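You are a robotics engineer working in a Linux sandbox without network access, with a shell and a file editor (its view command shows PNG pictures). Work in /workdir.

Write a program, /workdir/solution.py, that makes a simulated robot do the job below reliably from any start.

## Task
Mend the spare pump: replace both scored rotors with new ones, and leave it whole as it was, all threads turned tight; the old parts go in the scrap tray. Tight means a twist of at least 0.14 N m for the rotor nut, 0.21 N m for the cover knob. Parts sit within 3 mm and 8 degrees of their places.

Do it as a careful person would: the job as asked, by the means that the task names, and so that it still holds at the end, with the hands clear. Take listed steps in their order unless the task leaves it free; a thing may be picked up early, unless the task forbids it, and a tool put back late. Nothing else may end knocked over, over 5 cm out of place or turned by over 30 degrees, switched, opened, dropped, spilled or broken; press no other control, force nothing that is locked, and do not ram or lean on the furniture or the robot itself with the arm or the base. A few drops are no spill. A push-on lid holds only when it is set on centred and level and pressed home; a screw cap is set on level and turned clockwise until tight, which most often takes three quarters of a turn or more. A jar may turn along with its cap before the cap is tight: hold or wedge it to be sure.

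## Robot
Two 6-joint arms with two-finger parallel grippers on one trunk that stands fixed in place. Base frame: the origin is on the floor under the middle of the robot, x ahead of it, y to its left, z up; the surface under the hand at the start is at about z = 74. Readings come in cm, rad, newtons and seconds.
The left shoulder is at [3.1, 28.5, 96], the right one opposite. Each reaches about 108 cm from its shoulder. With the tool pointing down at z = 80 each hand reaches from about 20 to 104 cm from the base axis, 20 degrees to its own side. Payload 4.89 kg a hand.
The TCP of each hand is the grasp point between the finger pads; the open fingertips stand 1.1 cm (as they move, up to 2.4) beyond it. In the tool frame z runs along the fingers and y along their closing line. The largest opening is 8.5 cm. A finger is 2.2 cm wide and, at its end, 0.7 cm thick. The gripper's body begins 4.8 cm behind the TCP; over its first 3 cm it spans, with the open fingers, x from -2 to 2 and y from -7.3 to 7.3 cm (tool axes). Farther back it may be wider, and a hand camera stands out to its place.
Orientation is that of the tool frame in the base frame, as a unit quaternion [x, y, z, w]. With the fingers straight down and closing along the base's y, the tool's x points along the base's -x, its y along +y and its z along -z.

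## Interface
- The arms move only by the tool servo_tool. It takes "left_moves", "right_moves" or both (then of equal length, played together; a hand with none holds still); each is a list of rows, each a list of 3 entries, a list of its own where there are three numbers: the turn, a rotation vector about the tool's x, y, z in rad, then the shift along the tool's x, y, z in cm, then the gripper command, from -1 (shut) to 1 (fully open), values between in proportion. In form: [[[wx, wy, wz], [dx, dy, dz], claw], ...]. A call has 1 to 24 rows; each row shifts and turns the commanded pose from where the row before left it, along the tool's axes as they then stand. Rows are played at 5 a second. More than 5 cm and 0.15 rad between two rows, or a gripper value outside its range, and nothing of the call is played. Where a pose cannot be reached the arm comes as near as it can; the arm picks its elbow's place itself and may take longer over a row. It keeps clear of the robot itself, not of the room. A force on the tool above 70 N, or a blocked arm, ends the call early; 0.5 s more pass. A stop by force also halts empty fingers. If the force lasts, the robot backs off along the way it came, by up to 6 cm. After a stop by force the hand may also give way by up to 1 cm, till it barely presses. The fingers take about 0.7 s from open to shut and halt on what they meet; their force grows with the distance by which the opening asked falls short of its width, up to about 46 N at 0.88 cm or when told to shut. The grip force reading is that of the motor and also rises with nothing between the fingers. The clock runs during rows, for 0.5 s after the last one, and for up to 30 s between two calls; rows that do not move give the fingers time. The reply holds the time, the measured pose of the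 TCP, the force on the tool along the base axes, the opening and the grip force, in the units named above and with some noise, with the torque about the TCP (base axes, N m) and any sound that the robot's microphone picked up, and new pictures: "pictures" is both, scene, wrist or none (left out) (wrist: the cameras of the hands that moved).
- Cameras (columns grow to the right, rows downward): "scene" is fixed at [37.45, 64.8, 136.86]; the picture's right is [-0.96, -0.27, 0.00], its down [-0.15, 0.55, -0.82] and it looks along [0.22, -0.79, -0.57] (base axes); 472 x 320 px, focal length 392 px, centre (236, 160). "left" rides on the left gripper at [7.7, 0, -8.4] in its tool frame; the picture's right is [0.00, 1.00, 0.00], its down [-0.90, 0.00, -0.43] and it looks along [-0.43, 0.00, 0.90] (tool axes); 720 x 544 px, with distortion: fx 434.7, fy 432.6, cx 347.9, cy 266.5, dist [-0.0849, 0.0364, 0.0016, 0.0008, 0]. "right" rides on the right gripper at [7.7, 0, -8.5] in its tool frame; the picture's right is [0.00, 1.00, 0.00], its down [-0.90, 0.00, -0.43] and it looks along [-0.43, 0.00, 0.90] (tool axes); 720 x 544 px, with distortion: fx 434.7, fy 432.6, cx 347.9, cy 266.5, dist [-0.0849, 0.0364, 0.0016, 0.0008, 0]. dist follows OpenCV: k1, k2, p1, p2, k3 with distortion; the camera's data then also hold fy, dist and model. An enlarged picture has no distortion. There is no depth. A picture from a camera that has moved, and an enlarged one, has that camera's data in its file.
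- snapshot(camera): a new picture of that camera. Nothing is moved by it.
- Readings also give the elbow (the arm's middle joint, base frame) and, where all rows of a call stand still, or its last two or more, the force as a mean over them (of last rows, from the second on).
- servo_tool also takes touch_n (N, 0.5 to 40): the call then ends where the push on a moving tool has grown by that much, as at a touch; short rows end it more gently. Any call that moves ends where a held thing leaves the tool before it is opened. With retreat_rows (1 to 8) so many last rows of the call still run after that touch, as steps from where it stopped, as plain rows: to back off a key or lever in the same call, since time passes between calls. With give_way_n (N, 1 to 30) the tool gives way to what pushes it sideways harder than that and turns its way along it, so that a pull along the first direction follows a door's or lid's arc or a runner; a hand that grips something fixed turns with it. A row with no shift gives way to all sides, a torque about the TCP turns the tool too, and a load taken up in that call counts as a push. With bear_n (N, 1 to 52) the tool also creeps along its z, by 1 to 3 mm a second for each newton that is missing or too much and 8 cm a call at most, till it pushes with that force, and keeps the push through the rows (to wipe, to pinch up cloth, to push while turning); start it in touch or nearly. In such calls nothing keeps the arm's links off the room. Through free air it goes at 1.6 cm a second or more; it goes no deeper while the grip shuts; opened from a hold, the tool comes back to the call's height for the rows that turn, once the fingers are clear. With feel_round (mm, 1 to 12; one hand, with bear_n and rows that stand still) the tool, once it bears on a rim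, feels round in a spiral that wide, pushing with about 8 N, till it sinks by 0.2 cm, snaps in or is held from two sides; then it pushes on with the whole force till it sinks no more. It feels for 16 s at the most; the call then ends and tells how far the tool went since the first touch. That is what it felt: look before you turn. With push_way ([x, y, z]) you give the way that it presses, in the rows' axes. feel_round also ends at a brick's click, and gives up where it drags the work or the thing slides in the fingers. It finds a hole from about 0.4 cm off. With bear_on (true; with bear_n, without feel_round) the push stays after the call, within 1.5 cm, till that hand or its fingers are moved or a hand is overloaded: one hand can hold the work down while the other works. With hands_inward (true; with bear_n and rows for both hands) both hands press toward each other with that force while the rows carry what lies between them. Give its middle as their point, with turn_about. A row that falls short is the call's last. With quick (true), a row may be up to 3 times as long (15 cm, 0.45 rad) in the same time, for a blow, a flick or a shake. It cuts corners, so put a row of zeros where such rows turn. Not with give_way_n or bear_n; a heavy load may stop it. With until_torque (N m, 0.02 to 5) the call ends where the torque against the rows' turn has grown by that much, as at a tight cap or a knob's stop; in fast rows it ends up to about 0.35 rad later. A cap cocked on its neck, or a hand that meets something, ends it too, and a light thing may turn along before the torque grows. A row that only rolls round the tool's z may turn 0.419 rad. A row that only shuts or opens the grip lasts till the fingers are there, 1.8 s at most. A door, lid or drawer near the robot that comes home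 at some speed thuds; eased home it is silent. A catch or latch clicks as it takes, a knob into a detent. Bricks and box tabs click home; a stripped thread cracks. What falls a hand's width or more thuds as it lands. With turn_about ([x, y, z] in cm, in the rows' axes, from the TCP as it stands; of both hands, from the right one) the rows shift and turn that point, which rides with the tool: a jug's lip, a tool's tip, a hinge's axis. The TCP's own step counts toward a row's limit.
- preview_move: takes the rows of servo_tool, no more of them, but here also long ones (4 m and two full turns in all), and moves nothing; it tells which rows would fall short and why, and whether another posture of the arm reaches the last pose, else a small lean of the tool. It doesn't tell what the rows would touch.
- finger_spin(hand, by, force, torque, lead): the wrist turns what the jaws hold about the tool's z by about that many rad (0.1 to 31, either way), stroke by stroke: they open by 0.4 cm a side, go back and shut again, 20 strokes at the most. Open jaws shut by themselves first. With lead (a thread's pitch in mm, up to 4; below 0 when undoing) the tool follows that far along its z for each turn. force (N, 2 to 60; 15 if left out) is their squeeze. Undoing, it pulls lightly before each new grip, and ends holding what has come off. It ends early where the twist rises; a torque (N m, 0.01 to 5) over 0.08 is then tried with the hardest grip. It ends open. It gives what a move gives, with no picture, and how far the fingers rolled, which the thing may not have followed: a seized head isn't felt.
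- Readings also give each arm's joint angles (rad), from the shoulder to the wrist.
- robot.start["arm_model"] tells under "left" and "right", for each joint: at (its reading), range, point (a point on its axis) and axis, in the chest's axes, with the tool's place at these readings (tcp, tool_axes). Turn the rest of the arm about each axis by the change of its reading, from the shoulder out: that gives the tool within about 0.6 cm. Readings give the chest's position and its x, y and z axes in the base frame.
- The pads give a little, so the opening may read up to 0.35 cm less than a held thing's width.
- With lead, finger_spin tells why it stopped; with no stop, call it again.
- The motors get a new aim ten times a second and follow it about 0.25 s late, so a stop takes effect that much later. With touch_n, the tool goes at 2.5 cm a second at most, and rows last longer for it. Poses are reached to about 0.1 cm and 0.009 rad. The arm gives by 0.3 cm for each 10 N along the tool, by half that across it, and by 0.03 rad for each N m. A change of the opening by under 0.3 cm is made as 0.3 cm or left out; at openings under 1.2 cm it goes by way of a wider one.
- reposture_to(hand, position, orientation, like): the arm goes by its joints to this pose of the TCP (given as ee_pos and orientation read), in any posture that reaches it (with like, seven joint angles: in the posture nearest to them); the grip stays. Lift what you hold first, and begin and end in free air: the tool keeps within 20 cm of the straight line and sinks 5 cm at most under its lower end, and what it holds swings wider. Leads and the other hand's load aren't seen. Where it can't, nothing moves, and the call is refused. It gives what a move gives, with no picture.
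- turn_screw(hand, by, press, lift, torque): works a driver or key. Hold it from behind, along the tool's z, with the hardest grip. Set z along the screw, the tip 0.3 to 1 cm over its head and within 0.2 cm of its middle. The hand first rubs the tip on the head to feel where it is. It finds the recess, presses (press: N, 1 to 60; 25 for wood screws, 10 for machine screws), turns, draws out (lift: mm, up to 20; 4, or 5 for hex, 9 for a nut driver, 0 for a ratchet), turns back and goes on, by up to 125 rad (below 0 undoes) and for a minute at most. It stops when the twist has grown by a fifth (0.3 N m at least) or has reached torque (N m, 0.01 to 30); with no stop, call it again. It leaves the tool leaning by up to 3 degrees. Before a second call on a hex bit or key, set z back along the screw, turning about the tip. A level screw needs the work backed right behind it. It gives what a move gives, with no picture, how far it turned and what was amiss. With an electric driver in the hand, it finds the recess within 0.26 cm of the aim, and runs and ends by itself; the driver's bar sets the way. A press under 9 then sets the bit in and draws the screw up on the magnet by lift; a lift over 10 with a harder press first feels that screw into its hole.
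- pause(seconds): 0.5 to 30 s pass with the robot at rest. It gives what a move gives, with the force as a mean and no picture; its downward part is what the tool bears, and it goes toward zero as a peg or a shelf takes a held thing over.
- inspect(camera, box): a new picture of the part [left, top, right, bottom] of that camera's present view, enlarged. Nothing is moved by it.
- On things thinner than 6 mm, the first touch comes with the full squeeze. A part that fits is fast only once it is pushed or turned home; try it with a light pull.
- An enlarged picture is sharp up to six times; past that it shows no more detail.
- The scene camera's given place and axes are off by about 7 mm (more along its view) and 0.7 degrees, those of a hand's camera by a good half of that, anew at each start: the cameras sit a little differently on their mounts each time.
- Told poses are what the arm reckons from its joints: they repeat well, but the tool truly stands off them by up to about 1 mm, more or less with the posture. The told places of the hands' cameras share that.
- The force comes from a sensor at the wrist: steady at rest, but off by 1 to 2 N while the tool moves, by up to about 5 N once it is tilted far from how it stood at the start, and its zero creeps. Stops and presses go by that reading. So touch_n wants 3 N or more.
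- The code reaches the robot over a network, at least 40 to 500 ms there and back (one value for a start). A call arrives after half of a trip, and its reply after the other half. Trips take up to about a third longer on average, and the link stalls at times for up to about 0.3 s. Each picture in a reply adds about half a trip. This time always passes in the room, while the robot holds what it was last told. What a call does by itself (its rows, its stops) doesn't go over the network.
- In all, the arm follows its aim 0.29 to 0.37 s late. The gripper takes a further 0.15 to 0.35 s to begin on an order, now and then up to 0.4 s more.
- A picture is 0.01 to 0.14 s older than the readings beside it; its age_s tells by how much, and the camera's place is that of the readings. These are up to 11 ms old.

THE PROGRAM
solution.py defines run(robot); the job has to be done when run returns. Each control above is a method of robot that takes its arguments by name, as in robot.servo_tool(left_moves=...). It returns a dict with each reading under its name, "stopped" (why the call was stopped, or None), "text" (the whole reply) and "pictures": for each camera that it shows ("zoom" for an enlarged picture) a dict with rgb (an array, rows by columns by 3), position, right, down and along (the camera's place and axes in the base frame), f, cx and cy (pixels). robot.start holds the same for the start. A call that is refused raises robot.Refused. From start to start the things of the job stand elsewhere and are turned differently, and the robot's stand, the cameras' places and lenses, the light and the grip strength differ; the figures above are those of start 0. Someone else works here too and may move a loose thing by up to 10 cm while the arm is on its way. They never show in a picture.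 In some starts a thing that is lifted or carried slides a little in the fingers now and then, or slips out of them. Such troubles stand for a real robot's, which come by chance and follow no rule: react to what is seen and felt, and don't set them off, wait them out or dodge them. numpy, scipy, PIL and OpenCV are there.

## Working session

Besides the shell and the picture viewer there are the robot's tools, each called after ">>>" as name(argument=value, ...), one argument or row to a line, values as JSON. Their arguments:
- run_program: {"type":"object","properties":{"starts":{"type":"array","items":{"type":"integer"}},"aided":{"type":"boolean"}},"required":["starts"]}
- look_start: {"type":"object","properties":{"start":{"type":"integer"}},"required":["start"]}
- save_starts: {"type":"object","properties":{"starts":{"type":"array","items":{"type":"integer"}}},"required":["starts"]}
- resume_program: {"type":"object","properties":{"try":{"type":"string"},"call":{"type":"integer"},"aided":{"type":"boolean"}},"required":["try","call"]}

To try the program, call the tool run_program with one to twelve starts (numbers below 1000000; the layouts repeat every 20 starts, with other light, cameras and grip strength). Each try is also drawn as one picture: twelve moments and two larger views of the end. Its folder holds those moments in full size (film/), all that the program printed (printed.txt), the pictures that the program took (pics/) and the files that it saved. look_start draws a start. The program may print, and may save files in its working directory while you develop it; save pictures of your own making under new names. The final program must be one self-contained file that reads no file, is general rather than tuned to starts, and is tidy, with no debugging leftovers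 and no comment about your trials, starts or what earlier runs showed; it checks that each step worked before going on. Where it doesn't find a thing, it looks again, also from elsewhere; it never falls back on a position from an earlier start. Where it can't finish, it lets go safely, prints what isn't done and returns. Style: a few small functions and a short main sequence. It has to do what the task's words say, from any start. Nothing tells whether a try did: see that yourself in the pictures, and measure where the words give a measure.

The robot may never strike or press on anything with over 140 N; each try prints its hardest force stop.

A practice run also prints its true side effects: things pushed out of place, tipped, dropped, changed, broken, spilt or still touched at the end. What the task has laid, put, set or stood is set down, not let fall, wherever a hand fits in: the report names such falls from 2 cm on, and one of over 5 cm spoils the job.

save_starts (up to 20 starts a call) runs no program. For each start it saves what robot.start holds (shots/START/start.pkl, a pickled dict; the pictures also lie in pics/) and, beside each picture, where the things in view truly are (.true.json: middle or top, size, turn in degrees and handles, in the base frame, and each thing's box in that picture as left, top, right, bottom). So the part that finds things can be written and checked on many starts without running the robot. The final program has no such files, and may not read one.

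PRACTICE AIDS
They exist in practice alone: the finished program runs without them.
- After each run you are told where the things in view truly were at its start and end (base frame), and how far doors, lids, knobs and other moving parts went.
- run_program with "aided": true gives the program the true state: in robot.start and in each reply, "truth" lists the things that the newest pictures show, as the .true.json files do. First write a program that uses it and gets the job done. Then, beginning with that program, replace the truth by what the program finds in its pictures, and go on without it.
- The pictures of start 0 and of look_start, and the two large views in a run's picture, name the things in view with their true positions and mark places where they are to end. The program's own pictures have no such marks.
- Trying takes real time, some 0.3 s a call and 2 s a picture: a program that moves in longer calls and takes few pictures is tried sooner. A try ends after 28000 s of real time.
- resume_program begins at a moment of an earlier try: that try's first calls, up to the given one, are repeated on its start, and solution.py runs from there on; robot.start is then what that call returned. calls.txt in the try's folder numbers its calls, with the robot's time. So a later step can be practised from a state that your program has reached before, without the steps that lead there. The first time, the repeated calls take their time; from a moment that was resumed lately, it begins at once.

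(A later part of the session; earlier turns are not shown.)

```bash
cd /workdir && wc -l prog.py dev.py && sed -n 1,420p prog.py
```

```text
  786 prog.py
   77 dev.py
  863 total
"""Mends the spare pump: opens it, swaps both rotors and closes it again.

Lengths are in cm. A pose is a 4 x 4 matrix. A part's own frame lies in the middle of its foot, with x along
its length; the pump's lies on the table under its middle, with x toward the left stud.
"""
from dataclasses import dataclass
from functools import cache
from itertools import combinations

import cv2
import numpy as np
from numpy.linalg import inv, norm
from scipy.optimize import least_squares, minimize
from scipy.spatial import KDTree
from scipy.spatial.transform import Rotation

TABLE = 74.0                 # the table's height, until a hand has measured it
CRUISE = 19.5                # height of the TCP over the table at which a held part clears the pump
STUD, SHAFT = 6.8, 2.25      # distances from the pump's middle
STROKE = 5.8                 # the turn that a wrist makes in one go
RECOGNISED = 0.42            # least match of a part's outline with a picture
LEVEL, FREE = np.eye(6)[[0, 1, 5]], np.eye(6)


class Mishap(Exception):
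    """Something went wrong that another go may mend."""


# ---------------------------------------------------------------- poses and shapes

def frame(at=(0, 0, 0), turn=(0, 0, 0)):
    pose = np.eye(4)
    pose[:3, :3], pose[:3, 3] = Rotation.from_rotvec(turn).as_matrix(), at
    return pose


def tool(at, yaw=0.0, lean=0.0):
    """Fingers down. At yaw 0 they close along y and the camera is on the robot's side; lean lowers it."""
    return frame(at, (0, 0, yaw)) @ frame(turn=(0, np.pi - lean, 0))


def turned(pose, turn):
    return frame(pose[:3, 3], turn) @ frame(-pose[:3, 3]) @ pose


def raised(pose, by):
    return frame((0, 0, by)) @ pose


def carried(pose, points):
    return np.asarray(points) @ pose[:3, :3].T + pose[:3, 3]


def rotvec(pose):
    return Rotation.from_matrix(pose[:3, :3]).as_rotvec()


def yaw_of(pose):
    return np.arctan2(-pose[0, 1], pose[1, 1])


def tilt_of(pose):
    return np.arccos(np.clip(pose[2, 2], -1, 1))


def apart(a, b):
    return norm(a[:2, 3] - b[:2, 3])


def wrap(angle, period=2 * np.pi):
    return (angle + period / 2) % period - period / 2


def unit(vectors):
    return vectors / (norm(vectors, axis=-1, keepdims=True) + 1e-9)


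def oblong(x, y, corner):
    return [(i * (x - corner), j * (y - corner), corner) for i in (-1, 1) for j in (-1, 1)]


class Prism:
    """The hull of some circles (x, y, radius), from one height to another: solid, or a hole."""

    def __init__(self, circles, low, high, solid=True):
        angles = np.radians(np.arange(0, 360, 10))
        points = np.vstack([np.c_[x + r * np.cos(angles), y + r * np.sin(angles)] for x, y, r in circles])
        corners = cv2.convexHull(points.astype(np.float32))[:, 0]
        sides = np.roll(corners, -1, 0) - corners
        ends = np.r_[0, np.cumsum(norm(sides, axis=1))]
        spots = np.arange(0.05, ends[-1], max(0.15, ends[-1] / 120))
        side = np.searchsorted(ends, spots) - 1
        self.step, self.along = spots[1] - spots[0], unit(sides)[side]
        self.rim = corners[side] + self.along * (spots - ends[side])[:, None]
        outward = unit(sides) @ [[0, -1], [1, 0]]
        self.normals = np.r_[np.insert(outward, 2, 0, 1), [[0, 0, 1], [0, 0, -1]]]
        self.bounds = np.r_[(outward * corners).sum(1), high, -low] - 0.02
        self.points = np.vstack([np.insert(self.rim, 2, z, 1) for z in (low, high)])
        self.low, self.high, self.solid = low, high, solid

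    def edges(self, eye):
        """Points on both rims and on the flanks' outline, with the way that the edge runs at each."""
        sight = self.rim - eye[:2]
        facing = sight[:, 0] * self.along[:, 1] > sight[:, 1] * self.along[:, 0]
        flanks = [(x, y, z) for x, y in self.rim[(facing != np.roll(facing, 1)) & self.solid]
                  for z in np.arange(self.low + 0.1, self.high, self.step)]
        ways = np.r_[np.insert(np.r_[self.along, self.along], 2, 0, 1), np.tile([0, 0, 1], (len(flanks), 1))]
        return np.r_[self.points, np.reshape(flanks, (-1, 3))], ways * self.step

    def hides(self, points, eye):
        rate = (eye - points) @ self.normals.T + 1e-9
        crossing = (self.bounds - points @ self.normals.T) / rate
        return np.where(rate < 0, crossing, 0).max(1) < np.where(rate > 0, crossing, 1).min(1)


@dataclass(eq=False)
class Kind:
    name: str
    colour: str
    shape: list
    width: float = 0         # where it is gripped,
    ledge: float = 0         # and the height under which the fingertips must not go
    round: bool = False
    pitch: float = 0
    tight: float = 0         # N m

    def __post_init__(self):
        self.points = np.vstack([prism.points for prism in self.shape])
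        self.top, self.radius = self.points[:, 2].max(), norm(self.points[:, :2], axis=1).max()

    def outline(self, eye):
        points, ways = map(np.vstack, zip(*(prism.edges(eye) for prism in self.shape)))
        seen = ~np.any([prism.hides(points, eye) for prism in self.shape if prism.solid], 0)
        return points[seen], ways[seen]

    def resting(self, at, turn):
        """The pose with this turn in which the part's middle is over a point and its lowest spot level with it."""
        pose = turn @ frame((0, 0, -self.top / 2))
        return frame(np.subtract(at, (0, 0, carried(pose, self.points)[:, 2].min()))) @ pose


PLATE = [(x, 0, 4.3) for x in (SHAFT, -SHAFT)] + [(x, 0, 1.1) for x in (STUD, -STUD)]
LOBES = [Prism([(1.57, 0, 1.55)], 0, 2.4), Prism([(-1.57, 0, 1.55)], 0, 2.4), Prism([(0, 0, 1.25)], 0, 2.4),
         Prism([(0, 0, 1.25)], 2.4, 3.6), Prism(oblong(0.6, 0.45, 0.01), 0, 3.6, False)]
KNOB = Kind("cover knob", "black", [Prism([(0, 0, 1.44)], 3, 4.5), Prism([(0, 0, 0.8)], 0, 3),
                                    Prism([(0, 0, 0.44)], 0, 4.5, False)], 2.9, 2.9, True, 0.125, 0.21)
NUT = Kind("rotor nut", "brass", [Prism([(0, 0, 1.09)], 0, 1.3), Prism([(0, 0, 0.44)], 0, 1.3, False)],
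           2.2, 0.05, True, 0.1, 0.14)
OLD, NEW = Kind("scored rotor", "brown", LOBES, 2.5, 2.4), Kind("new rotor", "steel", LOBES, 2.5, 2.4)
COVER = Kind("cover", "steel", [Prism(PLATE, 0, 0.5), Prism(oblong(4.05, 1.9, 0.5), 0.5, 2.95)]
             + [Prism([(x, 0, 0.53)], 0, 0.5, False) for x in (STUD, -STUD)], 3.8, 0.8)
TRAY = Kind("scrap tray", "red", [Prism(oblong(7.5, 8.5, 1), 0, 3)])
PUMP = Kind("pump", "steel", [Prism(PLATE, 0, 7.8), Prism(oblong(1.3, 6.7, 0.1), 5.3, 7.8),
                              Prism(oblong(8.2, 5.2, 0.3), 0, 1)] + [Prism([(x, 0, 0.4)], 0, 10) for x in (STUD, -STUD)])


@dataclass(eq=False)
class Part:
    kind: Kind
    seat: np.ndarray = None  # its place, in the pump's frame
    pose: np.ndarray = None  # where it was last seen or put
    seated: bool = False


# ---------------------------------------------------------------- seeing

def edge_strength(slopes, way):
    """From 0 to 1: how plainly an edge runs this way."""
    x, y = way[..., 0], way[..., 1]
    across = slopes[..., 0] * y * y - 2 * slopes[..., 1] * x * y + slopes[..., 2] * x * x
    lengthwise = slopes[..., 0] + slopes[..., 2] - across
    excess = (np.sqrt(across.clip(0)) - np.sqrt(lengthwise.clip(0))).clip(0)
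    return excess / (excess + 0.03)


class View:
    """A hand camera's picture: its colours, its edges and where it was taken from."""

    def __init__(self, picture, mount):
        self.lens = np.array([[picture["f"], 0, picture["cx"]], [0, picture["fy"], picture["cy"]], [0, 0, 1]])
        self.told = np.r_[np.transpose([picture[k] for k in ("right", "down", "along", "position")]), [[0, 0, 0, 1]]]
        self.pose = self.told @ mount
        rgb = cv2.undistort(np.float32(picture["rgb"]), self.lens, np.array(picture["dist"]))
        dy, dx = np.gradient(cv2.GaussianBlur(np.log(rgb + 30), None, 1.0), axis=(0, 1))
        self.slopes = np.dstack([(dx * dx).mean(2), (dx * dy).mean(2), (dy * dy).mean(2)])
        self.edge_maps = cache(self.edge_maps)
        r, g, b = np.log(cv2.GaussianBlur(rgb, None, 1.5) + 10).transpose(2, 0, 1)
        rosy, yellow, light = (tone - np.median(tone[b - r > 0.3]) for tone in (r - g, g - b, (r + g + b) / 3))
        grey = (rosy + yellow > 0.3) & (rosy + yellow < 0.8)
        self.colours = dict(table=rosy + yellow < 0.3, black=grey & (light < -0.1), steel=grey & (light > -0.1),
                            red=rosy > 0.8, brass=(rosy < 0.8) & (yellow > 0.85),
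                            brown=(rosy < 0.8) & (yellow < 0.85) & (rosy + yellow > 0.8))

    def project(self, points):
        rays = carried(inv(self.pose), points) @ self.lens.T
        return rays[..., :2] / rays[..., 2:]

    def cast(self, pixel, height):
        ray = self.pose[:3, :3] @ inv(self.lens) @ np.r_[pixel, 1]
        return self.pose[:3, 3] + ray * (height - self.pose[2, 3]) / ray[2]

    def scale(self, point):
        """Pixels to a centimetre at this point."""
        return self.lens[0, 0] / carried(inv(self.pose), point)[2]

    def shows(self, colour, points):
        return cv2.remap(np.uint8(self.colours[colour]), np.float32(self.project(points)), None, cv2.INTER_NEAREST) > 0

    def patches(self, kind, height):
        """The middles of all patches of a part's colour and about its size, if they lie at this height."""
        mask = cv2.morphologyEx(np.uint8(self.colours[kind.colour]), cv2.MORPH_OPEN, np.ones((3, 3)))
        _, _, boxes, middles = cv2.connectedComponentsWithStats(mask)
        places = [self.cast(middle, height) for middle in middles[1:]]
        return [at for at, area in zip(places, boxes[1:, cv2.CC_STAT_AREA])
                if 0.4 < area / (kind.radius * self.scale(at)) ** 2 < 7]

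    def contrast(self, kind, pose):
        """From 0 to 1: how much more of a part's colour there is within its outline than round it."""
        inside = np.zeros(self.slopes.shape[:2], np.uint8)
        for prism in kind.shape:
            cv2.fillConvexPoly(inside, cv2.convexHull(np.int32(self.project(carried(pose, prism.points)))), 1)
        around = cv2.dilate(inside, np.ones((21, 21))) - inside
        mask = np.uint8(self.colours[kind.colour])
        return cv2.mean(mask, inside)[0] - cv2.mean(mask, around)[0]

    def edge_maps(self, grain):
        ways = np.float32([(np.cos(a), np.sin(a)) for a in np.arange(12) * np.pi / 12])
        maps = (cv2.dilate(edge_strength(self.slopes, way), np.ones((grain, grain)))[::grain, ::grain] for way in ways)
        return np.array([cv2.GaussianBlur(one, None, 1.2) for one in maps])

    def trace(self, pose, points, ways):
        pixels = self.project(carried(pose, points))
        ways = self.project(carried(pose, points + ways)) - pixels
        return pixels, unit(ways), norm(ways, axis=1)

    def slide(self, kind, guesses, reach, slack):
        """Moves each guess, by up to reach, to where its outline fits the picture best; the best come first."""
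        middles = [carried(pose, (0, 0, kind.top / 2)) for pose in guesses]
        grain = max(1, int(slack * self.scale(middles[0]) / 1.5))
        n = int(reach * self.scale(middles[0]) / grain) + 2
        maps, found = np.pad(self.edge_maps(grain), ((0, 0), (2 * n, 2 * n), (2 * n, 2 * n))), []
        for pose, middle in zip(guesses, middles):
            pixels, ways, lengths = self.trace(pose, *kind.outline(carried(inv(pose), self.pose[:3, 3])))
            bins = np.round(np.arctan2(ways[:, 1], ways[:, 0]) * 12 / np.pi).astype(int) % 12
            corners = np.round(pixels / grain + n).astype(int).clip(0, np.array(maps.shape[:0:-1]) - 2 * n - 1)
            votes = sum(w * maps[k, v:v + 2 * n + 1, u:u + 2 * n + 1] for k, (u, v), w in zip(bins, corners, lengths))
            shift = grain * (np.array(np.unravel_index(votes.argmax(), votes.shape)[::-1]) - n)
            found.append((votes.max() / lengths.sum(), frame(self.cast(self.project(middle) + shift, middle[2]) - middle) @ pose))
        return [pose for _, pose in sorted(found, key=lambda one: -one[0])]

    def refine(self, kind, pose, axes):
        """The best match near a pose, and its pose."""
        outline = kind.outline(carried(inv(pose), self.pose[:3, 3]))
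        middle = carried(pose, outline[0].mean(0))

        def moved(amounts):
            shift, turn = np.split(amounts @ axes, 2)
            return frame(middle + shift, turn / kind.radius) @ frame(-middle) @ pose

        def mismatch(amounts):
            pixels, ways, lengths = self.trace(moved(amounts), *outline)
            slopes = cv2.remap(self.slopes, np.float32([pixels]), None, cv2.INTER_CUBIC)[0]
            return -np.average(edge_strength(slopes, ways), weights=lengths)

        first = 0.06 * np.eye(len(axes) + 1, len(axes), -1)
        best = minimize(mismatch, first[0], method="Nelder-Mead", options=dict(initial_simplex=first, xatol=0.002))
        return -best.fun, moved(best.x)

    def fit(self, kind, guesses, reach, axes=LEVEL):
        """The match and pose of a part that lies about as one of the guesses has it."""
        slack = 0.065 * kind.radius
        guesses = self.slide(kind, guesses, reach, slack)[:5]
        for step in 0.044, 0.015:
            guesses = [turned(pose, (0, 0, by)) for pose in guesses for by in (-step, 0, step)]
            guesses = self.slide(kind, guesses, 2 * slack, slack / 3)[:5]
            slack /= 3
        return max((self.refine(kind, pose, axes) for pose in guesses[:3]), key=lambda one: one[0])


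# ---------------------------------------------------------------- moving

class Hand:
    def __init__(self, robot, side):
        self.robot, self.side, self.reply = robot, side, robot.start
        self.sign = 1 if side == "left" else -1
        self.shoulder = np.add(robot.start["chest position"], robot.start["arm_model"][side]["point"][0])
        self.aim, self.opening = self.pose, 8.5        # as commanded
        self.mount = np.eye(4)                         # how the camera sits off its told place
        self.pump = frame((0, 0, TABLE))               # the pump's pose as this arm reckons it
        self.part = self.hold = None                   # what it carries, and its pose in the tool's frame

    def read(self, name):
        return np.array(self.reply[f"{self.side}_{name}"])

    @property
    def pose(self):
        return frame(self.read("ee_pos"), Rotation.from_quat(self.read("orientation")).as_rotvec())

    @property
    def heading(self):
        """The yaw at which the wrist is in the middle of its range."""
        return -self.sign * self.read("joint angles")[0]

    def over(self, pose):
        return raised(pose, max(0, self.pump[2, 3] + CRUISE - pose[2, 3]))

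    def stretch(self, pose):
        """Above 0 where the arm can't get over a pose of the tool."""
        wrist = carried(self.over(pose), (0, 0, -24.2))
        return max(norm(wrist - self.shoulder) - 91, -self.sign * wrist[1] - 20)

    def play(self, poses, **options):
        """Moves through the poses; tells whether it got to the last."""
        for first in range(0, len(poses), 24):
            start, rows = self.aim, []
            for pose in poses[first:first + 24]:
                step = inv(self.aim) @ pose
                turn, shift = rotvec(step).round(4), step[:3, 3].round(2)
                if abs(turn[2]) > 0.149:
                    turn[:2] = shift[:2] = 0
                rows.append([turn.tolist(), shift.tolist(), self.opening / 4.25 - 1])
                self.aim = self.aim @ frame(shift, turn)
            self.reply = self.robot.servo_tool(**{f"{self.side}_moves": rows}, **options)
            why = self.reply["stopped"] or ("out of reach" if "out of reach" in self.reply["text"] else "")
            if "as was asked" in why:
                way = unit(self.aim[:3, 3] - start[:3, 3])
                self.aim = frame(way * (way @ (self.pose - self.aim)[:3, 3])) @ self.aim
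            elif why or "bear_n" in options:
                self.aim = self.pose
            if self.part and ("left the tool" in why or self.read("finger_gap") < 1.5):
                lost, self.part = self.part, None
                lost.pose = self.pose @ self.hold
                raise Mishap(f"the {lost.kind.name} slipped out of the fingers")
            if why and not options:
                raise Mishap(f"the {self.side} arm was stopped: {why}")
            if why:
                return False
        return True

    def line(self, start, goal, step=4.5):
        """Poses on the way from one to another; a wide turn is made first, the way round that the wrist can."""
        yaws = [wrap(yaw_of(pose) - self.heading) for pose in (start, goal)]
        roll, poses = yaws[1] - yaws[0], []
        if abs(roll) > 0.6:
            most = 0.41 if start[2, 2] < -0.9995 else 0.14
            poses = [turned(start, (0, 0, by)) for by in np.linspace(0, roll, int(abs(roll) / most) + 2)[1:]]
            start = poses[-1]
        shift, turn = goal[:3, 3] - start[:3, 3], rotvec(goal @ inv(start))
        count = int(max(norm(shift) / step, norm(turn) / 0.14)) + 1
        return poses + [frame(t * shift) @ turned(start, t * turn) for t in np.linspace(0, 1, count + 1)[1:]]

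    def go(self, *goals, step=4.5):
        self.play([pose for ends in zip((self.aim,) + goals, goals) for pose in self.line(*ends, step)] + [goals[-1]])
        error = inv(self.aim) @ self.pose
        self.aim = self.aim @ frame(0.25 * error[:3, 3], 0.25 * rotvec(error))

    def fly(self, goal):
        """Goes up, then across to a pose, or to over it if it is low."""
        goal = self.over(goal)
        self.go(self.over(self.aim), goal)

    def lower(self, goal, beyond, force, soft=0.6):
        """Comes down to a pose, or beyond it, till it touches; gives the height left over it."""
        if self.aim[2, 3] > goal[2, 3] + 5.5:
            self.go(raised(goal, 5))
        near = raised(goal, min(soft, self.aim[2, 3] - goal[2, 3]))
        self.play(self.line(self.aim, near, 0.5) + self.line(near, raised(goal, -beyond), 0.18), touch_n=force)
        return self.pose[2, 3] - goal[2, 3]

    def jaws(self, opening):
        self.opening = opening
        self.play([self.aim], pictures="none")
        return self.read("finger_gap")

    def let_go(self, pose):
        self.part.pose, self.part = pose, None
        self.jaws(min(8.5, self.read("finger_gap") + 1.1))
        self.go(raised(self.aim, 3), self.over(self.aim), step=3)

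    def look(self, pose=None):
        if pose is not None:
            self.opening = 0 if self.part else 8.5
            self.fly(pose)
        return View(self.robot.snapshot(camera=self.side)["pictures"][self.side], self.mount)

    def stroke(self, way, pitch, **options):
        """Grips and makes one stroke along a thread, clockwise if way is 1; tells whether it got to its end."""
        self.opening = 0
        return self.play([self.aim @ frame((0, 0, t * pitch / 2 / np.pi), (0, 0, t))
                          for t in np.linspace(0, way * STROKE, 16)], **options)

    def wind_back(self, axis, way, opening):
        """Opens and turns back for the next stroke; axis is a pose of the tool on the thread's line."""
        self.opening = opening
        goal = tool(axis[:3, 3], self.heading + way * STROKE / 2)
        self.play([self.aim] + self.line(self.aim, goal))


def grasp(part, yaw, lean=0.0):
    """The tool's pose for gripping a part as it lies, and the width that the jaws will find."""
    kind, tipped = part.kind, tilt_of(part.pose) > 0.8
    by_lobes = tipped and kind.shape is LOBES
    waist = carried(part.pose, (0, 0, 1.8 if by_lobes else (kind.ledge + kind.top) / 2))
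    floor = carried(part.pose, kind.points)[:, 2].min() + (0 if tipped else kind.ledge)
    pose = tool(waist, yaw, lean)
    width = np.ptp(carried(inv(pose) @ part.pose, kind.points)[:, 1]) if by_lobes else kind.width
    pose = pose @ frame((0, 0, 0.8))
    pose = raised(pose, max(0, floor + 0.2 + 1.1 * abs(np.sin(lean)) - pose[2, 3]))
    return pose @ frame((0, 0, (width / 2 - 0.65) ** 2 / 10 - 2.4)), width


# ---------------------------------------------------------------- the bench

class Bench:
    """Both hands and what is known of the things on the table."""
    CELLS = np.dstack(np.mgrid[30:111, -55:56, TABLE:TABLE + 1][..., 0])

    def __init__(self, robot):
        self.hands = [Hand(robot, "left"), Hand(robot, "right")]
        self.knobs = [Part(KNOB, frame((x, 0, 8.3)), seated=True) for x in (STUD, -STUD)]
```

```bash
cd /workdir && sed -n 420,1000p prog.py
```

```text
        self.knobs = [Part(KNOB, frame((x, 0, 8.3)), seated=True) for x in (STUD, -STUD)]
        self.cover = Part(COVER, frame((0, 0, 7.8)), seated=True)
        self.nuts = [Part(NUT, frame((x, 0, 8.9)), seated=True) for x in (SHAFT, -SHAFT)]
        self.old = [Part(OLD, frame((x, 0, 5.3)), seated=True) for x in (SHAFT, -SHAFT)]
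        self.new, self.tray = [Part(NEW), Part(NEW)], Part(TRAY)
        self.parts = self.knobs + [self.cover] + self.nuts + self.old + self.new + [self.tray]
        self.clutter = None

    def use(self, hand):
        """Sends the other hand out of this one's way."""
        for other in self.hands:
            if other is not hand and other.sign * other.aim[1, 3] < 34:
                other.fly(tool((52, other.sign * 36, TABLE + 30)))
        return hand

    def nearest(self, *poses):
        return min(self.hands, key=lambda hand: max(hand.stretch(tool(pose[:3, 3])) for pose in poses))

    def survey(self, aside=0.0):
        views = [self.use(hand).look(tool((x, hand.sign * (y + aside), TABLE + z), 0, lean)) for hand in self.hands
                 for x, y, z, lean in ((55, 16, 34, -0.35), (73, 21, 34, -0.35), (74, 4, 31, 0))]
        self.clutter = self.CELLS[~np.any([view.shows("table", self.CELLS) for view in views], 0)] + (0, 0, 3)
        return views

    def obstacles(self, but):
        """The tops of all that stands on the table, but for one part."""
        return np.vstack([self.clutter, carried(self.hands[0].pump, PUMP.points)] + [
            carried(part.pose, part.kind.points[::3]) for part in self.parts if part is not but and part.pose is not None])

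    def roomiest(self, hand, part, choices):
        """Of some (tool pose, width), the one in reach that keeps the hand farthest from all else."""
        tops = self.obstacles(part)

        def cost(choice):
            pose, width = choice
            sides = [(x, i * y, z) for i in (-1, 1) for x, y, z in (
                (0, width / 2 + 1.2, 2.3), (0, width / 2 + 2.5, -1), (0, 6, -5), (9, 2, -7.5), (5.5, 2, -7))]
            gaps = carried(pose, sides)[:, None] - tops
            room = np.hypot(norm(gaps[..., :2], axis=2), gaps[..., 2].clip(0)).min(1)
            return (np.sum((2.5 - room).clip(0) ** 2) + 20 * max(0, hand.stretch(pose)) + 40 * (1 + pose[2, 2])
                    + 0.3 * abs(yaw_of(pose)) + 100 * (abs(yaw_of(pose)) > 1.9))

        return min(choices, key=cost)

    def free_spot(self, part, hands, room):
        """A clear place on the table near the pump, not behind it, which these hands can reach."""
        pump, cells = hands[0].pump[:3, 3], self.CELLS.reshape(-1, 3)
        clear = KDTree(self.obstacles(part)[:, :2]).query(cells[:, :2])[0]
        wished = pump + (-12, 10 * sum(hand.sign for hand in hands), 0)
        cost = (norm(cells - wished, axis=1) + 20 * (room - clear).clip(0) + 5 * (cells[:, 0] - pump[0]).clip(0)
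                + 5 * (room + 9 - norm(cells - pump, axis=1)).clip(0) + 2 * (48 - cells[:, 0]).clip(0))
        spot = next(at for at in cells[np.argsort(cost)] if all(hand.stretch(tool(at)) < -3 for hand in hands))
        return np.r_[spot[:2], pump[2]]

    def recognise(self, views, part, table):
        """The pose in which the pictures best show a part on the table, or None."""
        kind, found = part.kind, []
        yaws = np.radians(np.arange(0, 360, 7.5))
        tilts = [0] if kind in (TRAY, COVER) else [0, np.pi / 2] if kind is NUT else [0, np.pi / 2, np.pi]
        turns = [frame(turn=(0, 0, yaw)) @ frame(turn=(tilt, 0, 0)) for tilt in tilts
                 for yaw in (yaws if tilt == np.pi / 2 else [0] if kind.round else yaws[:24])]
        for view in views:
            for x, y, _ in view.patches(kind, table + 0.7 * kind.top):
                match, pose = view.fit(kind, [kind.resting((x, y, table), turn) for turn in turns], 1 + kind.radius / 3)
                if view.contrast(kind, pose) > 0.4:
                    found.append((match, pose))
        twins = [other.pose for other in self.parts if other.kind is kind and other is not part and other.pose is not None]
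        found = [one for one in found if one[0] > RECOGNISED and all(apart(one[1], twin) > 2 for twin in twins)]
        return max(found, key=lambda one: one[0])[1] if found else None

    def find(self, part, hand):
        """Looks at a loose part from straight above, or as near to that as the hand gets."""
        for attempt in range(4):
            pose = tool(np.r_[part.pose[:2, 3], TABLE])
            while hand.stretch(pose) > 0:
                pose = frame(unit((hand.shoulder - pose[:3, 3]) * (1, 1, 0))) @ pose
            seen = self.recognise([self.use(hand).look(pose)], part, hand.pump[2, 3])
            if seen is not None and apart(seen, part.pose) < 2:
                part.pose = seen
                return
            if seen is None:
                seen = self.recognise(self.survey(4 * attempt), part, hand.pump[2, 3])
            part.pose = part.pose if seen is None else seen
        raise Mishap(f"the {part.kind.name} isn't to be seen")


def find_pump(views):
    """The pump's rough pose: where two black patches lie as far apart as the studs and look like its knobs."""
    found = []
    for view in views:
        knobs = [view.fit(KNOB, [frame(at - (0, 0, KNOB.top))], 1.5) for at in view.patches(KNOB, TABLE + 12.8)]
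        for (one, a), (other, b) in combinations(sorted(knobs, key=lambda knob: knob[1][1, 3]), 2):
            if min(one, other) > RECOGNISED and abs(apart(a, b) - 2 * STUD) < 1:
                x, y, _ = (b - a)[:3, 3]
                found.append((one + other, frame(np.r_[(a + b)[:2, 3] / 2, TABLE], (0, 0, np.arctan2(y, x)))))
    return max(found, key=lambda one: one[0])[1] if found else None


def calibrate(hand, pump):
    """Looks at the knobs from several sides and works out how the camera sits and where the pump is."""
    seats = [frame((hand.sign * x, 0, 8.3)) for x in (STUD, -STUD)]
    top = carried(pump @ seats[0], (0, 0, KNOB.top))
    shots = [(hand.look(tool(pump[:3, 3] + (-1, 0, 23))), seats)]
    for yaw, lean, away in (0, 0.5, 8), (-2, 0, 11), (-2, 0, 4), (0, 0, 4), (2, 0, 4), (2, 0, 11):
        hand.go(tool(top, yaw, lean) @ frame((0, 0, -away)))
        shots.append((hand.look(), seats[:1]))
    shots = [(view, seat) for view, seen in shots for seat in seen]
    x = np.r_[np.zeros(6), pump[:3, 3], yaw_of(pump)]

    def pump_at(x):
        return frame(x[6:9], (0, 0, x[9]))

    def misses(x):
        for view, _ in shots:
            view.pose = view.told @ frame(x[:3], x[3:6])
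        off = [view.project(carried(pump_at(x) @ seat, (0, 0, KNOB.top))) - pixel for (view, seat), pixel in zip(shots, pixels)]
        return np.r_[np.ravel(off), x[:3], 50 * x[3:6]]

    for reach in 2.5, 0.5, 0.2:
        pixels = [view.project(carried(view.fit(KNOB, [pump_at(x) @ seat], reach)[1], (0, 0, KNOB.top))) for view, seat in shots]
        x = least_squares(misses, x, loss="soft_l1").x
        left = misses(x)[:-6]
    if np.abs(left).max() > 2.5:
        raise Mishap(f"the {hand.side} camera's views of the knobs don't agree")
    hand.mount, hand.pump = frame(x[:3], x[3:6]), pump_at(x)


def get_bearings(bench):
    """Finds the pump, the new rotors and the tray."""
    for aside in 0, 5, -4:
        views = bench.survey(aside)
        pump = find_pump(views)
        for part in bench.new + [bench.tray]:
            if part.pose is None:
                part.pose = bench.recognise(views, part, TABLE)
        if pump is not None and all(part.pose is not None for part in bench.new + [bench.tray]):
            break
    else:
        raise Mishap("the pump, the tray or a new rotor isn't to be seen")
    for hand in bench.hands[::-1]:
        calibrate(bench.use(hand), pump)
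    for part in bench.parts:
        if part.seated:
            part.pose = hand.pump @ part.seat


# ---------------------------------------------------------------- taking and putting

def grip(hand, part, pose, width):
    hand.opening = min(8.5, width + (1.1 if part.seated else 1.6))
    hand.fly(pose)
    if hand.lower(pose, 0, 8, soft=0) > 0.4:
        raise Mishap(f"something is in the way of the fingers at the {part.kind.name}")
    if abs(hand.jaws(0) - width) > 0.4:
        hand.jaws(min(8.5, width + 1.6))
        raise Mishap(f"the fingers missed the {part.kind.name}")


def lift(hand, part, slowly=0.5):
    """Lifts the gripped part, which the jaws have drawn to their middle."""
    hold = inv(hand.pose) @ part.pose
    hand.part, hand.hold = part, frame((0, -carried(hold, (0, 0, part.kind.top / 2))[1], 0)) @ hold
    part.seated = False
    hand.go(raised(hand.aim, slowly), step=0.6)
    hand.go(hand.over(hand.aim), step=3)


def sits_true(hand):
    """Measures how the part lies in the jaws; tells whether it is still in line with the tool."""
    view, kind, held = hand.look(), hand.part.kind, hand.pose @ hand.hold
    match, pose = view.fit(kind, [held], 0.5)
    pads = frame(carried(hand.pose, (0, 0, 1.5))) @ frame(turn=(0, 0, yaw_of(hand.pose)))
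    slid = [pads @ frame((0, 0, -down), (0, swing, 0)) @ inv(pads) @ held
            for down in (0, 0.25, 0.5, 0.75) for swing in np.arange(-0.3, 0.31, 0.06)]
    better, other = view.fit(kind, slid, 0.8, FREE)
    hand.hold = inv(hand.pose) @ (other if better > match + 0.04 else pose)
    hand.info = match, better, inv(hand.pose) @ pose, inv(hand.pose) @ other
    return tilt_of(hand.pose @ hand.hold) < 0.05 and (not kind.pitch or norm(hand.hold[:2, 3]) < 0.15)


def set_down(bench, hand, poses):
    """Sets the held part down in whichever of these poses leaves the hand most room."""
    goal, _ = bench.roomiest(hand, hand.part, [(pose @ inv(hand.hold), hand.part.kind.width) for pose in poses])
    hand.fly(goal)
    if hand.lower(goal, 0.8, 4) > 1.6:
        bench.clutter = np.r_[bench.clutter, [hand.pose[:3, 3]]]
        raise Mishap(f"something is in the way where the {hand.part.kind.name} is to go")
    hand.let_go(hand.pose @ hand.hold)


def park(bench, hand, shared=False):
    """Stands the held part on a free spot; a shared one is in reach of both hands."""
    kind = hand.part.kind
    spot = bench.free_spot(hand.part, [hand] + [h for h in bench.hands if shared and h is not hand], kind.radius + 4.5)
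    set_down(bench, hand, [frame(spot, (0, 0, yaw_of(hand.pose @ hand.hold) + by)) for by in
                           (np.arange(12) * np.pi / 6 if kind is not COVER else [0])])


def stand_up(bench, hand, part):
    raise Mishap("tipped")


def fetch(bench, hand, part):
    """Ends with a loose part held upright in this hand, wherever and however it lay."""
    for _ in range(8):
        if hand.part is part:
            return
        taker = hand if hand.stretch(tool(part.pose[:3, 3])) < 0 else bench.nearest(part.pose)
        bench.find(part, taker)
        if taker.stretch(tool(part.pose[:3, 3])) > 0 and taker is not bench.nearest(part.pose):
            continue
        if tilt_of(part.pose) > 0.1:
            stand_up(bench, taker, part)
            continue
        yaws = yaw_of(part.pose) + np.arange(0, 2 * np.pi, np.pi if part.kind is COVER else np.pi / 12)
        pose, width = bench.roomiest(taker, part, [grasp(part, yaw, lean) for yaw in yaws for lean in (0, 0.3)])
        grip(taker, part, pose, width)
        lift(taker, part)
        if taker is not hand or pose[2, 2] > -0.99:
            park(bench, taker, shared=taker is not hand)
    raise Mishap(f"the {part.kind.name} can't be got hold of")


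# ---------------------------------------------------------------- threads

def comes_off(hand):
    """Pulls lightly at the gripped part; tells whether it follows."""
    before, height = hand.aim, hand.pose[2, 3]
    hand.play([raised(before, 0.28)] * 2)
    return hand.pose[2, 3] - height > 0.17


def unscrew(hand, part):
    kind, seat = part.kind, part.pose
    hand.fly(grasp(part, 0)[0])
    grip(hand, part, *grasp(part, hand.heading - STROKE / 2))
    for stroke in range(1, 14):
        hand.stroke(-1, kind.pitch)
        part.pose = raised(seat, min(0.75, stroke * STROKE / 2 / np.pi * kind.pitch))
        if stroke > 3 and comes_off(hand):
            part.pose = raised(part.pose, 0.28)
            return
        hand.wind_back(grasp(part, 0)[0], -1, kind.width + 1)
    raise Mishap(f"the {kind.name} doesn't come off")


def tighten(hand, part):
    """Turns a part that has run down its thread on, bit by bit, till the twist is well over what is asked."""
    most = 0
    for _ in range(3):
        hand.wind_back(grasp(part, 0)[0], 0.3, part.kind.width + 1)
        slack = hand.read("ft_torque")[2]
        hand.jaws(0)
        for _ in range(16):
            hand.play([hand.aim @ frame(turn=(0, 0, 0.06))] * 3)
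            most = max(most, hand.read("ft_torque")[2] - slack)
            if most > 1.45 * part.kind.tight:
                return
        if most > 1.2 * part.kind.tight:
            return
    raise Mishap(f"the {part.kind.name} doesn't get tight")


def screw_on(hand, part, seat):
    """Runs the held part, which rests on its stud, down the thread."""
    kind = part.kind
    hand.stroke(1, kind.pitch, until_torque=0.1)
    if comes_off(hand):
        raise Mishap(f"the {kind.name}'s thread didn't catch")
    part.pose, part.seated, hand.part = seat, True, None
    for stroke in range(1, 12):
        hand.wind_back(raised(grasp(part, 0)[0], max(0.1, 0.7 - stroke * kind.pitch)), 1, kind.width + 1)
        if not hand.stroke(1, kind.pitch, until_torque=0.1):
            break
    tighten(hand, part)
    hand.jaws(kind.width + 1.1)
    hand.go(hand.over(hand.aim), step=3)


# ---------------------------------------------------------------- the steps

def pull(bench, hand, part):
    """Ends with the part in the hand: off the pump, or from where it has got to."""
    if not part.seated:
        return fetch(bench, hand, part)
    part.pose = bench.use(hand).pump @ part.seat
    if part.kind is OLD:
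        view = hand.look(tool(part.pose[:3, 3]))
        match, seen = view.fit(OLD, [turned(part.pose, (0, 0, yaw)) for yaw in np.radians(np.arange(0, 180, 7.5))], 0.3)
        if match < 0.3:
            raise Mishap("the scored rotor isn't to be seen on its shaft")
        part.seat = turned(part.seat, (0, 0, yaw_of(seen) - yaw_of(part.pose)))
        part.pose = hand.pump @ part.seat
    if part.kind.pitch:
        unscrew(hand, part)
    else:
        grip(hand, part, *grasp(part, wrap(yaw_of(part.pose) - 0.3 * -hand.sign, np.pi) + 0.3 * -hand.sign))
    lift(hand, part, slowly=4.6 if part.kind is OLD else 2.4)


def take_off(bench, part):
    hand = bench.nearest(bench.hands[0].pump @ part.seat)
    pull(bench, hand, part)
    park(bench, hand)


def scrap(bench, part):
    hand = bench.nearest(bench.tray.pose)
    pull(bench, hand, part)
    bench.find(bench.tray, hand)
    slots = [bench.tray.pose @ frame((0, y, 0.4)) for y in (4, -4)]
    other, = (rotor for rotor in bench.old if rotor is not part)
    slot = max(slots, key=lambda slot: apart(slot, other.pose))
    set_down(bench, hand, [slot, turned(slot, (0, 0, np.pi))])


def put_on(bench, part):
    seat = bench.hands[0].pump @ part.seat
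    hand = bench.nearest(seat, part.pose) if part.kind is NEW else bench.nearest(seat)
    seat, kind = hand.pump @ part.seat, part.kind
    fetch(bench, hand, part)
    yaw = yaw_of(seat @ inv(hand.hold))
    hand.fly(tool(seat[:3, 3], 0 if kind.round else wrap(yaw + 0.3 * hand.sign, np.pi) - 0.3 * hand.sign))
    if kind.round:
        hand.go(tool(hand.aim[:3, 3], hand.heading + STROKE / 2))
    if not sits_true(hand):
        park(bench, hand)
        raise Mishap(f"the {kind.name} slid in the fingers")
    held = hand.aim @ hand.hold
    goal = tool((0, 0, 0), yaw_of(hand.aim) + (0 if kind.round else wrap(yaw_of(seat) - yaw_of(held), np.pi)))
    goal = frame(seat[:3, 3] - carried(goal, hand.hold[:3, 3])) @ goal
    rest = 0.75 if kind.pitch else 0
    hand.go(hand.over(goal))
    if hand.lower(raised(goal, rest), 0.6, 4, soft=1.3) > 0.4:
        hand.play([hand.aim] * 5, bear_n=10, feel_round=4)
        if hand.lower(raised(goal, rest), 0.6, 4) > 0.4:
            raise Mishap(f"the {kind.name} doesn't go on")
    if kind.pitch:
        screw_on(hand, part, seat)
    else:
        hand.let_go(seat)
        part.seated = True


def persist(step, bench, *part):
    """Tries a step till it works; after a mishap the hands draw back and it begins again from how things are."""
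    for _ in range(6):
        try:
            return step(bench, *part)
        except Mishap as mishap:
            print(f"Trying again: {mishap}.")
            for hand in bench.hands:
                hand.go(hand.over(hand.aim), step=2)
    raise Mishap(f"{step.__name__} failed")


def run(robot):
    bench = Bench(robot)
    persist(get_bearings, bench)
    for part in bench.knobs + [bench.cover] + bench.nuts:
        persist(take_off, bench, part)
    for old, new in zip(bench.old, bench.new):
        persist(scrap, bench, old)
        new.seat = old.seat
    for part in bench.new + bench.nuts + [bench.cover] + bench.knobs:
        persist(put_on, bench, part)
    bench.use(None)
```

```bash
cd /workdir && cat dev.py && cat solution.py && cat mont.py && ls runs
```

```text
"""Practice wrapper: logs everything prog.py does into log.txt; prints only a short digest."""
import sys, inspect, pickle, traceback, builtins, time, os
import numpy as np, cv2
import prog as P
np.set_printoptions(precision=2,suppress=True,linewidth=220,legacy='1.25')
LOG=open('log.txt','w'); DIG=[]; S=dict(n=0,t=0,truth=[],bench=None,hook=None,tag='')
NAME={'cover':'pump cover'}
def log(*a): builtins.print(*a,file=LOG,flush=True)
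def dig(*a):
    s=f"[{S['n']} {S['t']:.0f}s] "+' '.join(map(str,a)); DIG.append(s); log('##',s)
P.print=dig
def chain():
    f=inspect.currentframe(); c=[]
    while f:
        if f.f_code.co_filename.endswith('prog.py') and f.f_code.co_name not in('run','persist','play','<listcomp>','<genexpr>'): c.append(f.f_code.co_name)
        f=f.f_back
    return '>'.join(c[::-1][-4:])
def ps(p): return f"{p[:3,3]} y{np.degrees(P.yaw_of(p)):.1f} t{np.degrees(P.tilt_of(p)):.1f}"
def true_of(kind,pose):
    T=[t for t in S['truth'] if t['name']==NAME.get(kind.name,kind.name) and 'centre' in t]
    if not T: return ''
    mid=P.carried(pose,(0,0,kind.top/2))
    t=min(T,key=lambda t:np.linalg.norm(t['centre']-mid))
    return f"| d{mid-t['centre']} dy{np.degrees(P.wrap(P.yaw_of(pose)-np.radians(t['yaw']),np.pi)) if not kind.round else 0:.0f} T{t['tilt']}"
class Robot:
    def __init__(s,r): s.r=r; s.start=r.start; s.Refused=r.Refused
    def __getattr__(s,name):
        def call(**kw):
            if S['hook']: kw=S['hook'](name,kw) or kw
            r=getattr(s.r,name)(**kw); S['n']+=1; S['t']=r.get('time_s',S['t'])
            if r.get('truth'): S['truth']=r['truth']
            if name=='servo_tool':
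                side='left' if 'left_moves' in kw else 'right'
                p=P.frame(r[side+'_ee_pos'],P.Rotation.from_quat(r[side+'_orientation']).as_rotvec())
                h=[h for h in S['bench'].hands if h.side==side][0]
                o={k:v for k,v in kw.items() if not k.endswith('moves') and k!='pictures'}
                extra=[l[:150] for l in r['text'].split('\n') if not l.startswith(('time_s','left_','right_','chest','left joints','right joints','stopped'))]
                log(f"{S['n']:3d} {S['t']:6.1f} {side[0]} {chain()} x{len(kw[side+'_moves'])} {p[:3,3]} y{np.degrees(P.yaw_of(p)):.1f} t{180-np.degrees(P.tilt_of(p)):.1f} e{p[:3,3]-h.aim[:3,3]} F{np.array(r[side+'_force'])} Tz{r[side+'_ft_torque'][2]} g{r[side+'_finger_gap']}",o or '',(r['stopped'] or '')[15:110],extra or '')
            else: log(f"{S['n']:3d} {S['t']:6.1f} {name} {kw if name!='preview_move' else ''} {chain()}")
            return r
        return call
def wrap_fn(owner,name,after):
    f=getattr(owner,name)
    def g(*a,**k):
        r=f(*a,**k); after(r,*a,**k); return r
    g.__name__=name; setattr(owner,name,g)
wrap_fn(P.View,'fit',lambda r,v,kind,*a,**k: log(f"      fit {kind.name} {r[0]:.2f} c{v.contrast(kind,r[1]):.2f} {ps(r[1])} {true_of(kind,r[1])}") if 'calibrate' not in chain() else None)
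wrap_fn(P.Bench,'__init__',lambda r,b,*a: S.update(bench=b))
def cal(r,h,*a):
    log('      mount',h.side,h.mount[:3,3].round(3).tolist(),P.rotvec(h.mount).round(5).tolist()); dig('pump',h.side[0],ps(h.pump))
wrap_fn(P,'calibrate',cal)
wrap_fn(P,'sits_true',lambda r,h: log('      hold',r,h.hold[:3,3],f'tilt {180-np.degrees(P.tilt_of(h.hold)):.1f}'))
def state(b):
    return dict(hands=[{k:v for k,v in h.__dict__.items() if k not in('robot','reply','part')}|dict(part=b.parts.index(h.part) if h.part else None) for h in b.hands],
        parts=[{k:v for k,v in p.__dict__.items() if k!='kind'} for p in b.parts],other={k:v for k,v in b.__dict__.items() if isinstance(v,(np.ndarray,float,int))})
STATES={}
persist0=P.persist
def persist(step,b,*part):
    name=step.__name__+''.join(f' {p.kind.name} {b.parts.index(p)}' for p in part)
    if S.get('skip'):
        if name!=S['skip']: return
        S['skip']=None
        for h,d in zip(b.hands,S['state']['hands']): h.__dict__.update(d); h.part=b.parts[d['part']] if d['part'] is not None else None
        for p,d in zip(b.parts,S['state']['parts']): p.__dict__.update(d)
        b.__dict__.update(S['state']['other'])
    if S.get('stop')==name: raise SystemExit
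    log('=====',name,'after call',S['n']); STATES[name]=(S['n'],pickle.loads(pickle.dumps(state(b)))); S['tag']=name
    return persist0(step,b,*part)
P.persist=persist
def resume(run,name):
    n,S['state']=pickle.load(open(f'/workdir/runs/{run}/states.pkl','rb'))[name]; S['skip']=name; S['n']=n
def run(robot,body=None):
    t=time.process_time()
    try: (body or P.run)(Robot(robot)); dig('END')
    except BaseException as e: log(traceback.format_exc()); dig('EXC in',S['tag'],repr(e)[:200])
    pickle.dump(STATES,open('states.pkl','wb'))
    builtins.print('\n'.join(d[:170] for d in DIG[-14:]),f'cpu {time.process_time()-t:.0f}')
import sys; sys.path.insert(0,'/workdir')
import dev
dev.S['stop']='take_off cover 2'
run=dev.run
import sys,cv2,numpy as np,os
def mont(files,out,cols=2,scale=1.0,rot=False):
    ims=[]
    for f in files:
        m=cv2.imread(f) if isinstance(f,str) else f
        if rot: m=m[::-1,::-1].copy()
        if scale!=1: m=cv2.resize(m,None,fx=scale,fy=scale,interpolation=cv2.INTER_AREA if scale<1 else cv2.INTER_CUBIC)
        if isinstance(f,str): cv2.putText(m,os.path.basename(f)[:-4],(4,16),0,0.55,(0,255,255),1,cv2.LINE_AA)
        ims.append(m)
    H=max(m.shape[0] for m in ims);W=max(m.shape[1] for m in ims)
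    rows=(len(ims)+cols-1)//cols
    o=np.zeros((rows*H,cols*W,3),np.uint8)
    for i,m in enumerate(ims): o[i//cols*H:i//cols*H+m.shape[0],i%cols*W:i%cols*W+m.shape[1]]=m
    cv2.imwrite(out,o)
if __name__=='__main__':
    mont(sys.argv[5:],sys.argv[1],int(sys.argv[2]),float(sys.argv[3]),sys.argv[4]=='r')
002_start0
003_start0
004_start0
005_start0
006_start0
007_start0
008_start0
009_start0
010_start0
011_start1
011_start10
011_start12
011_start15
011_start3
011_start7
012_start10
012_start3
012_start4
```

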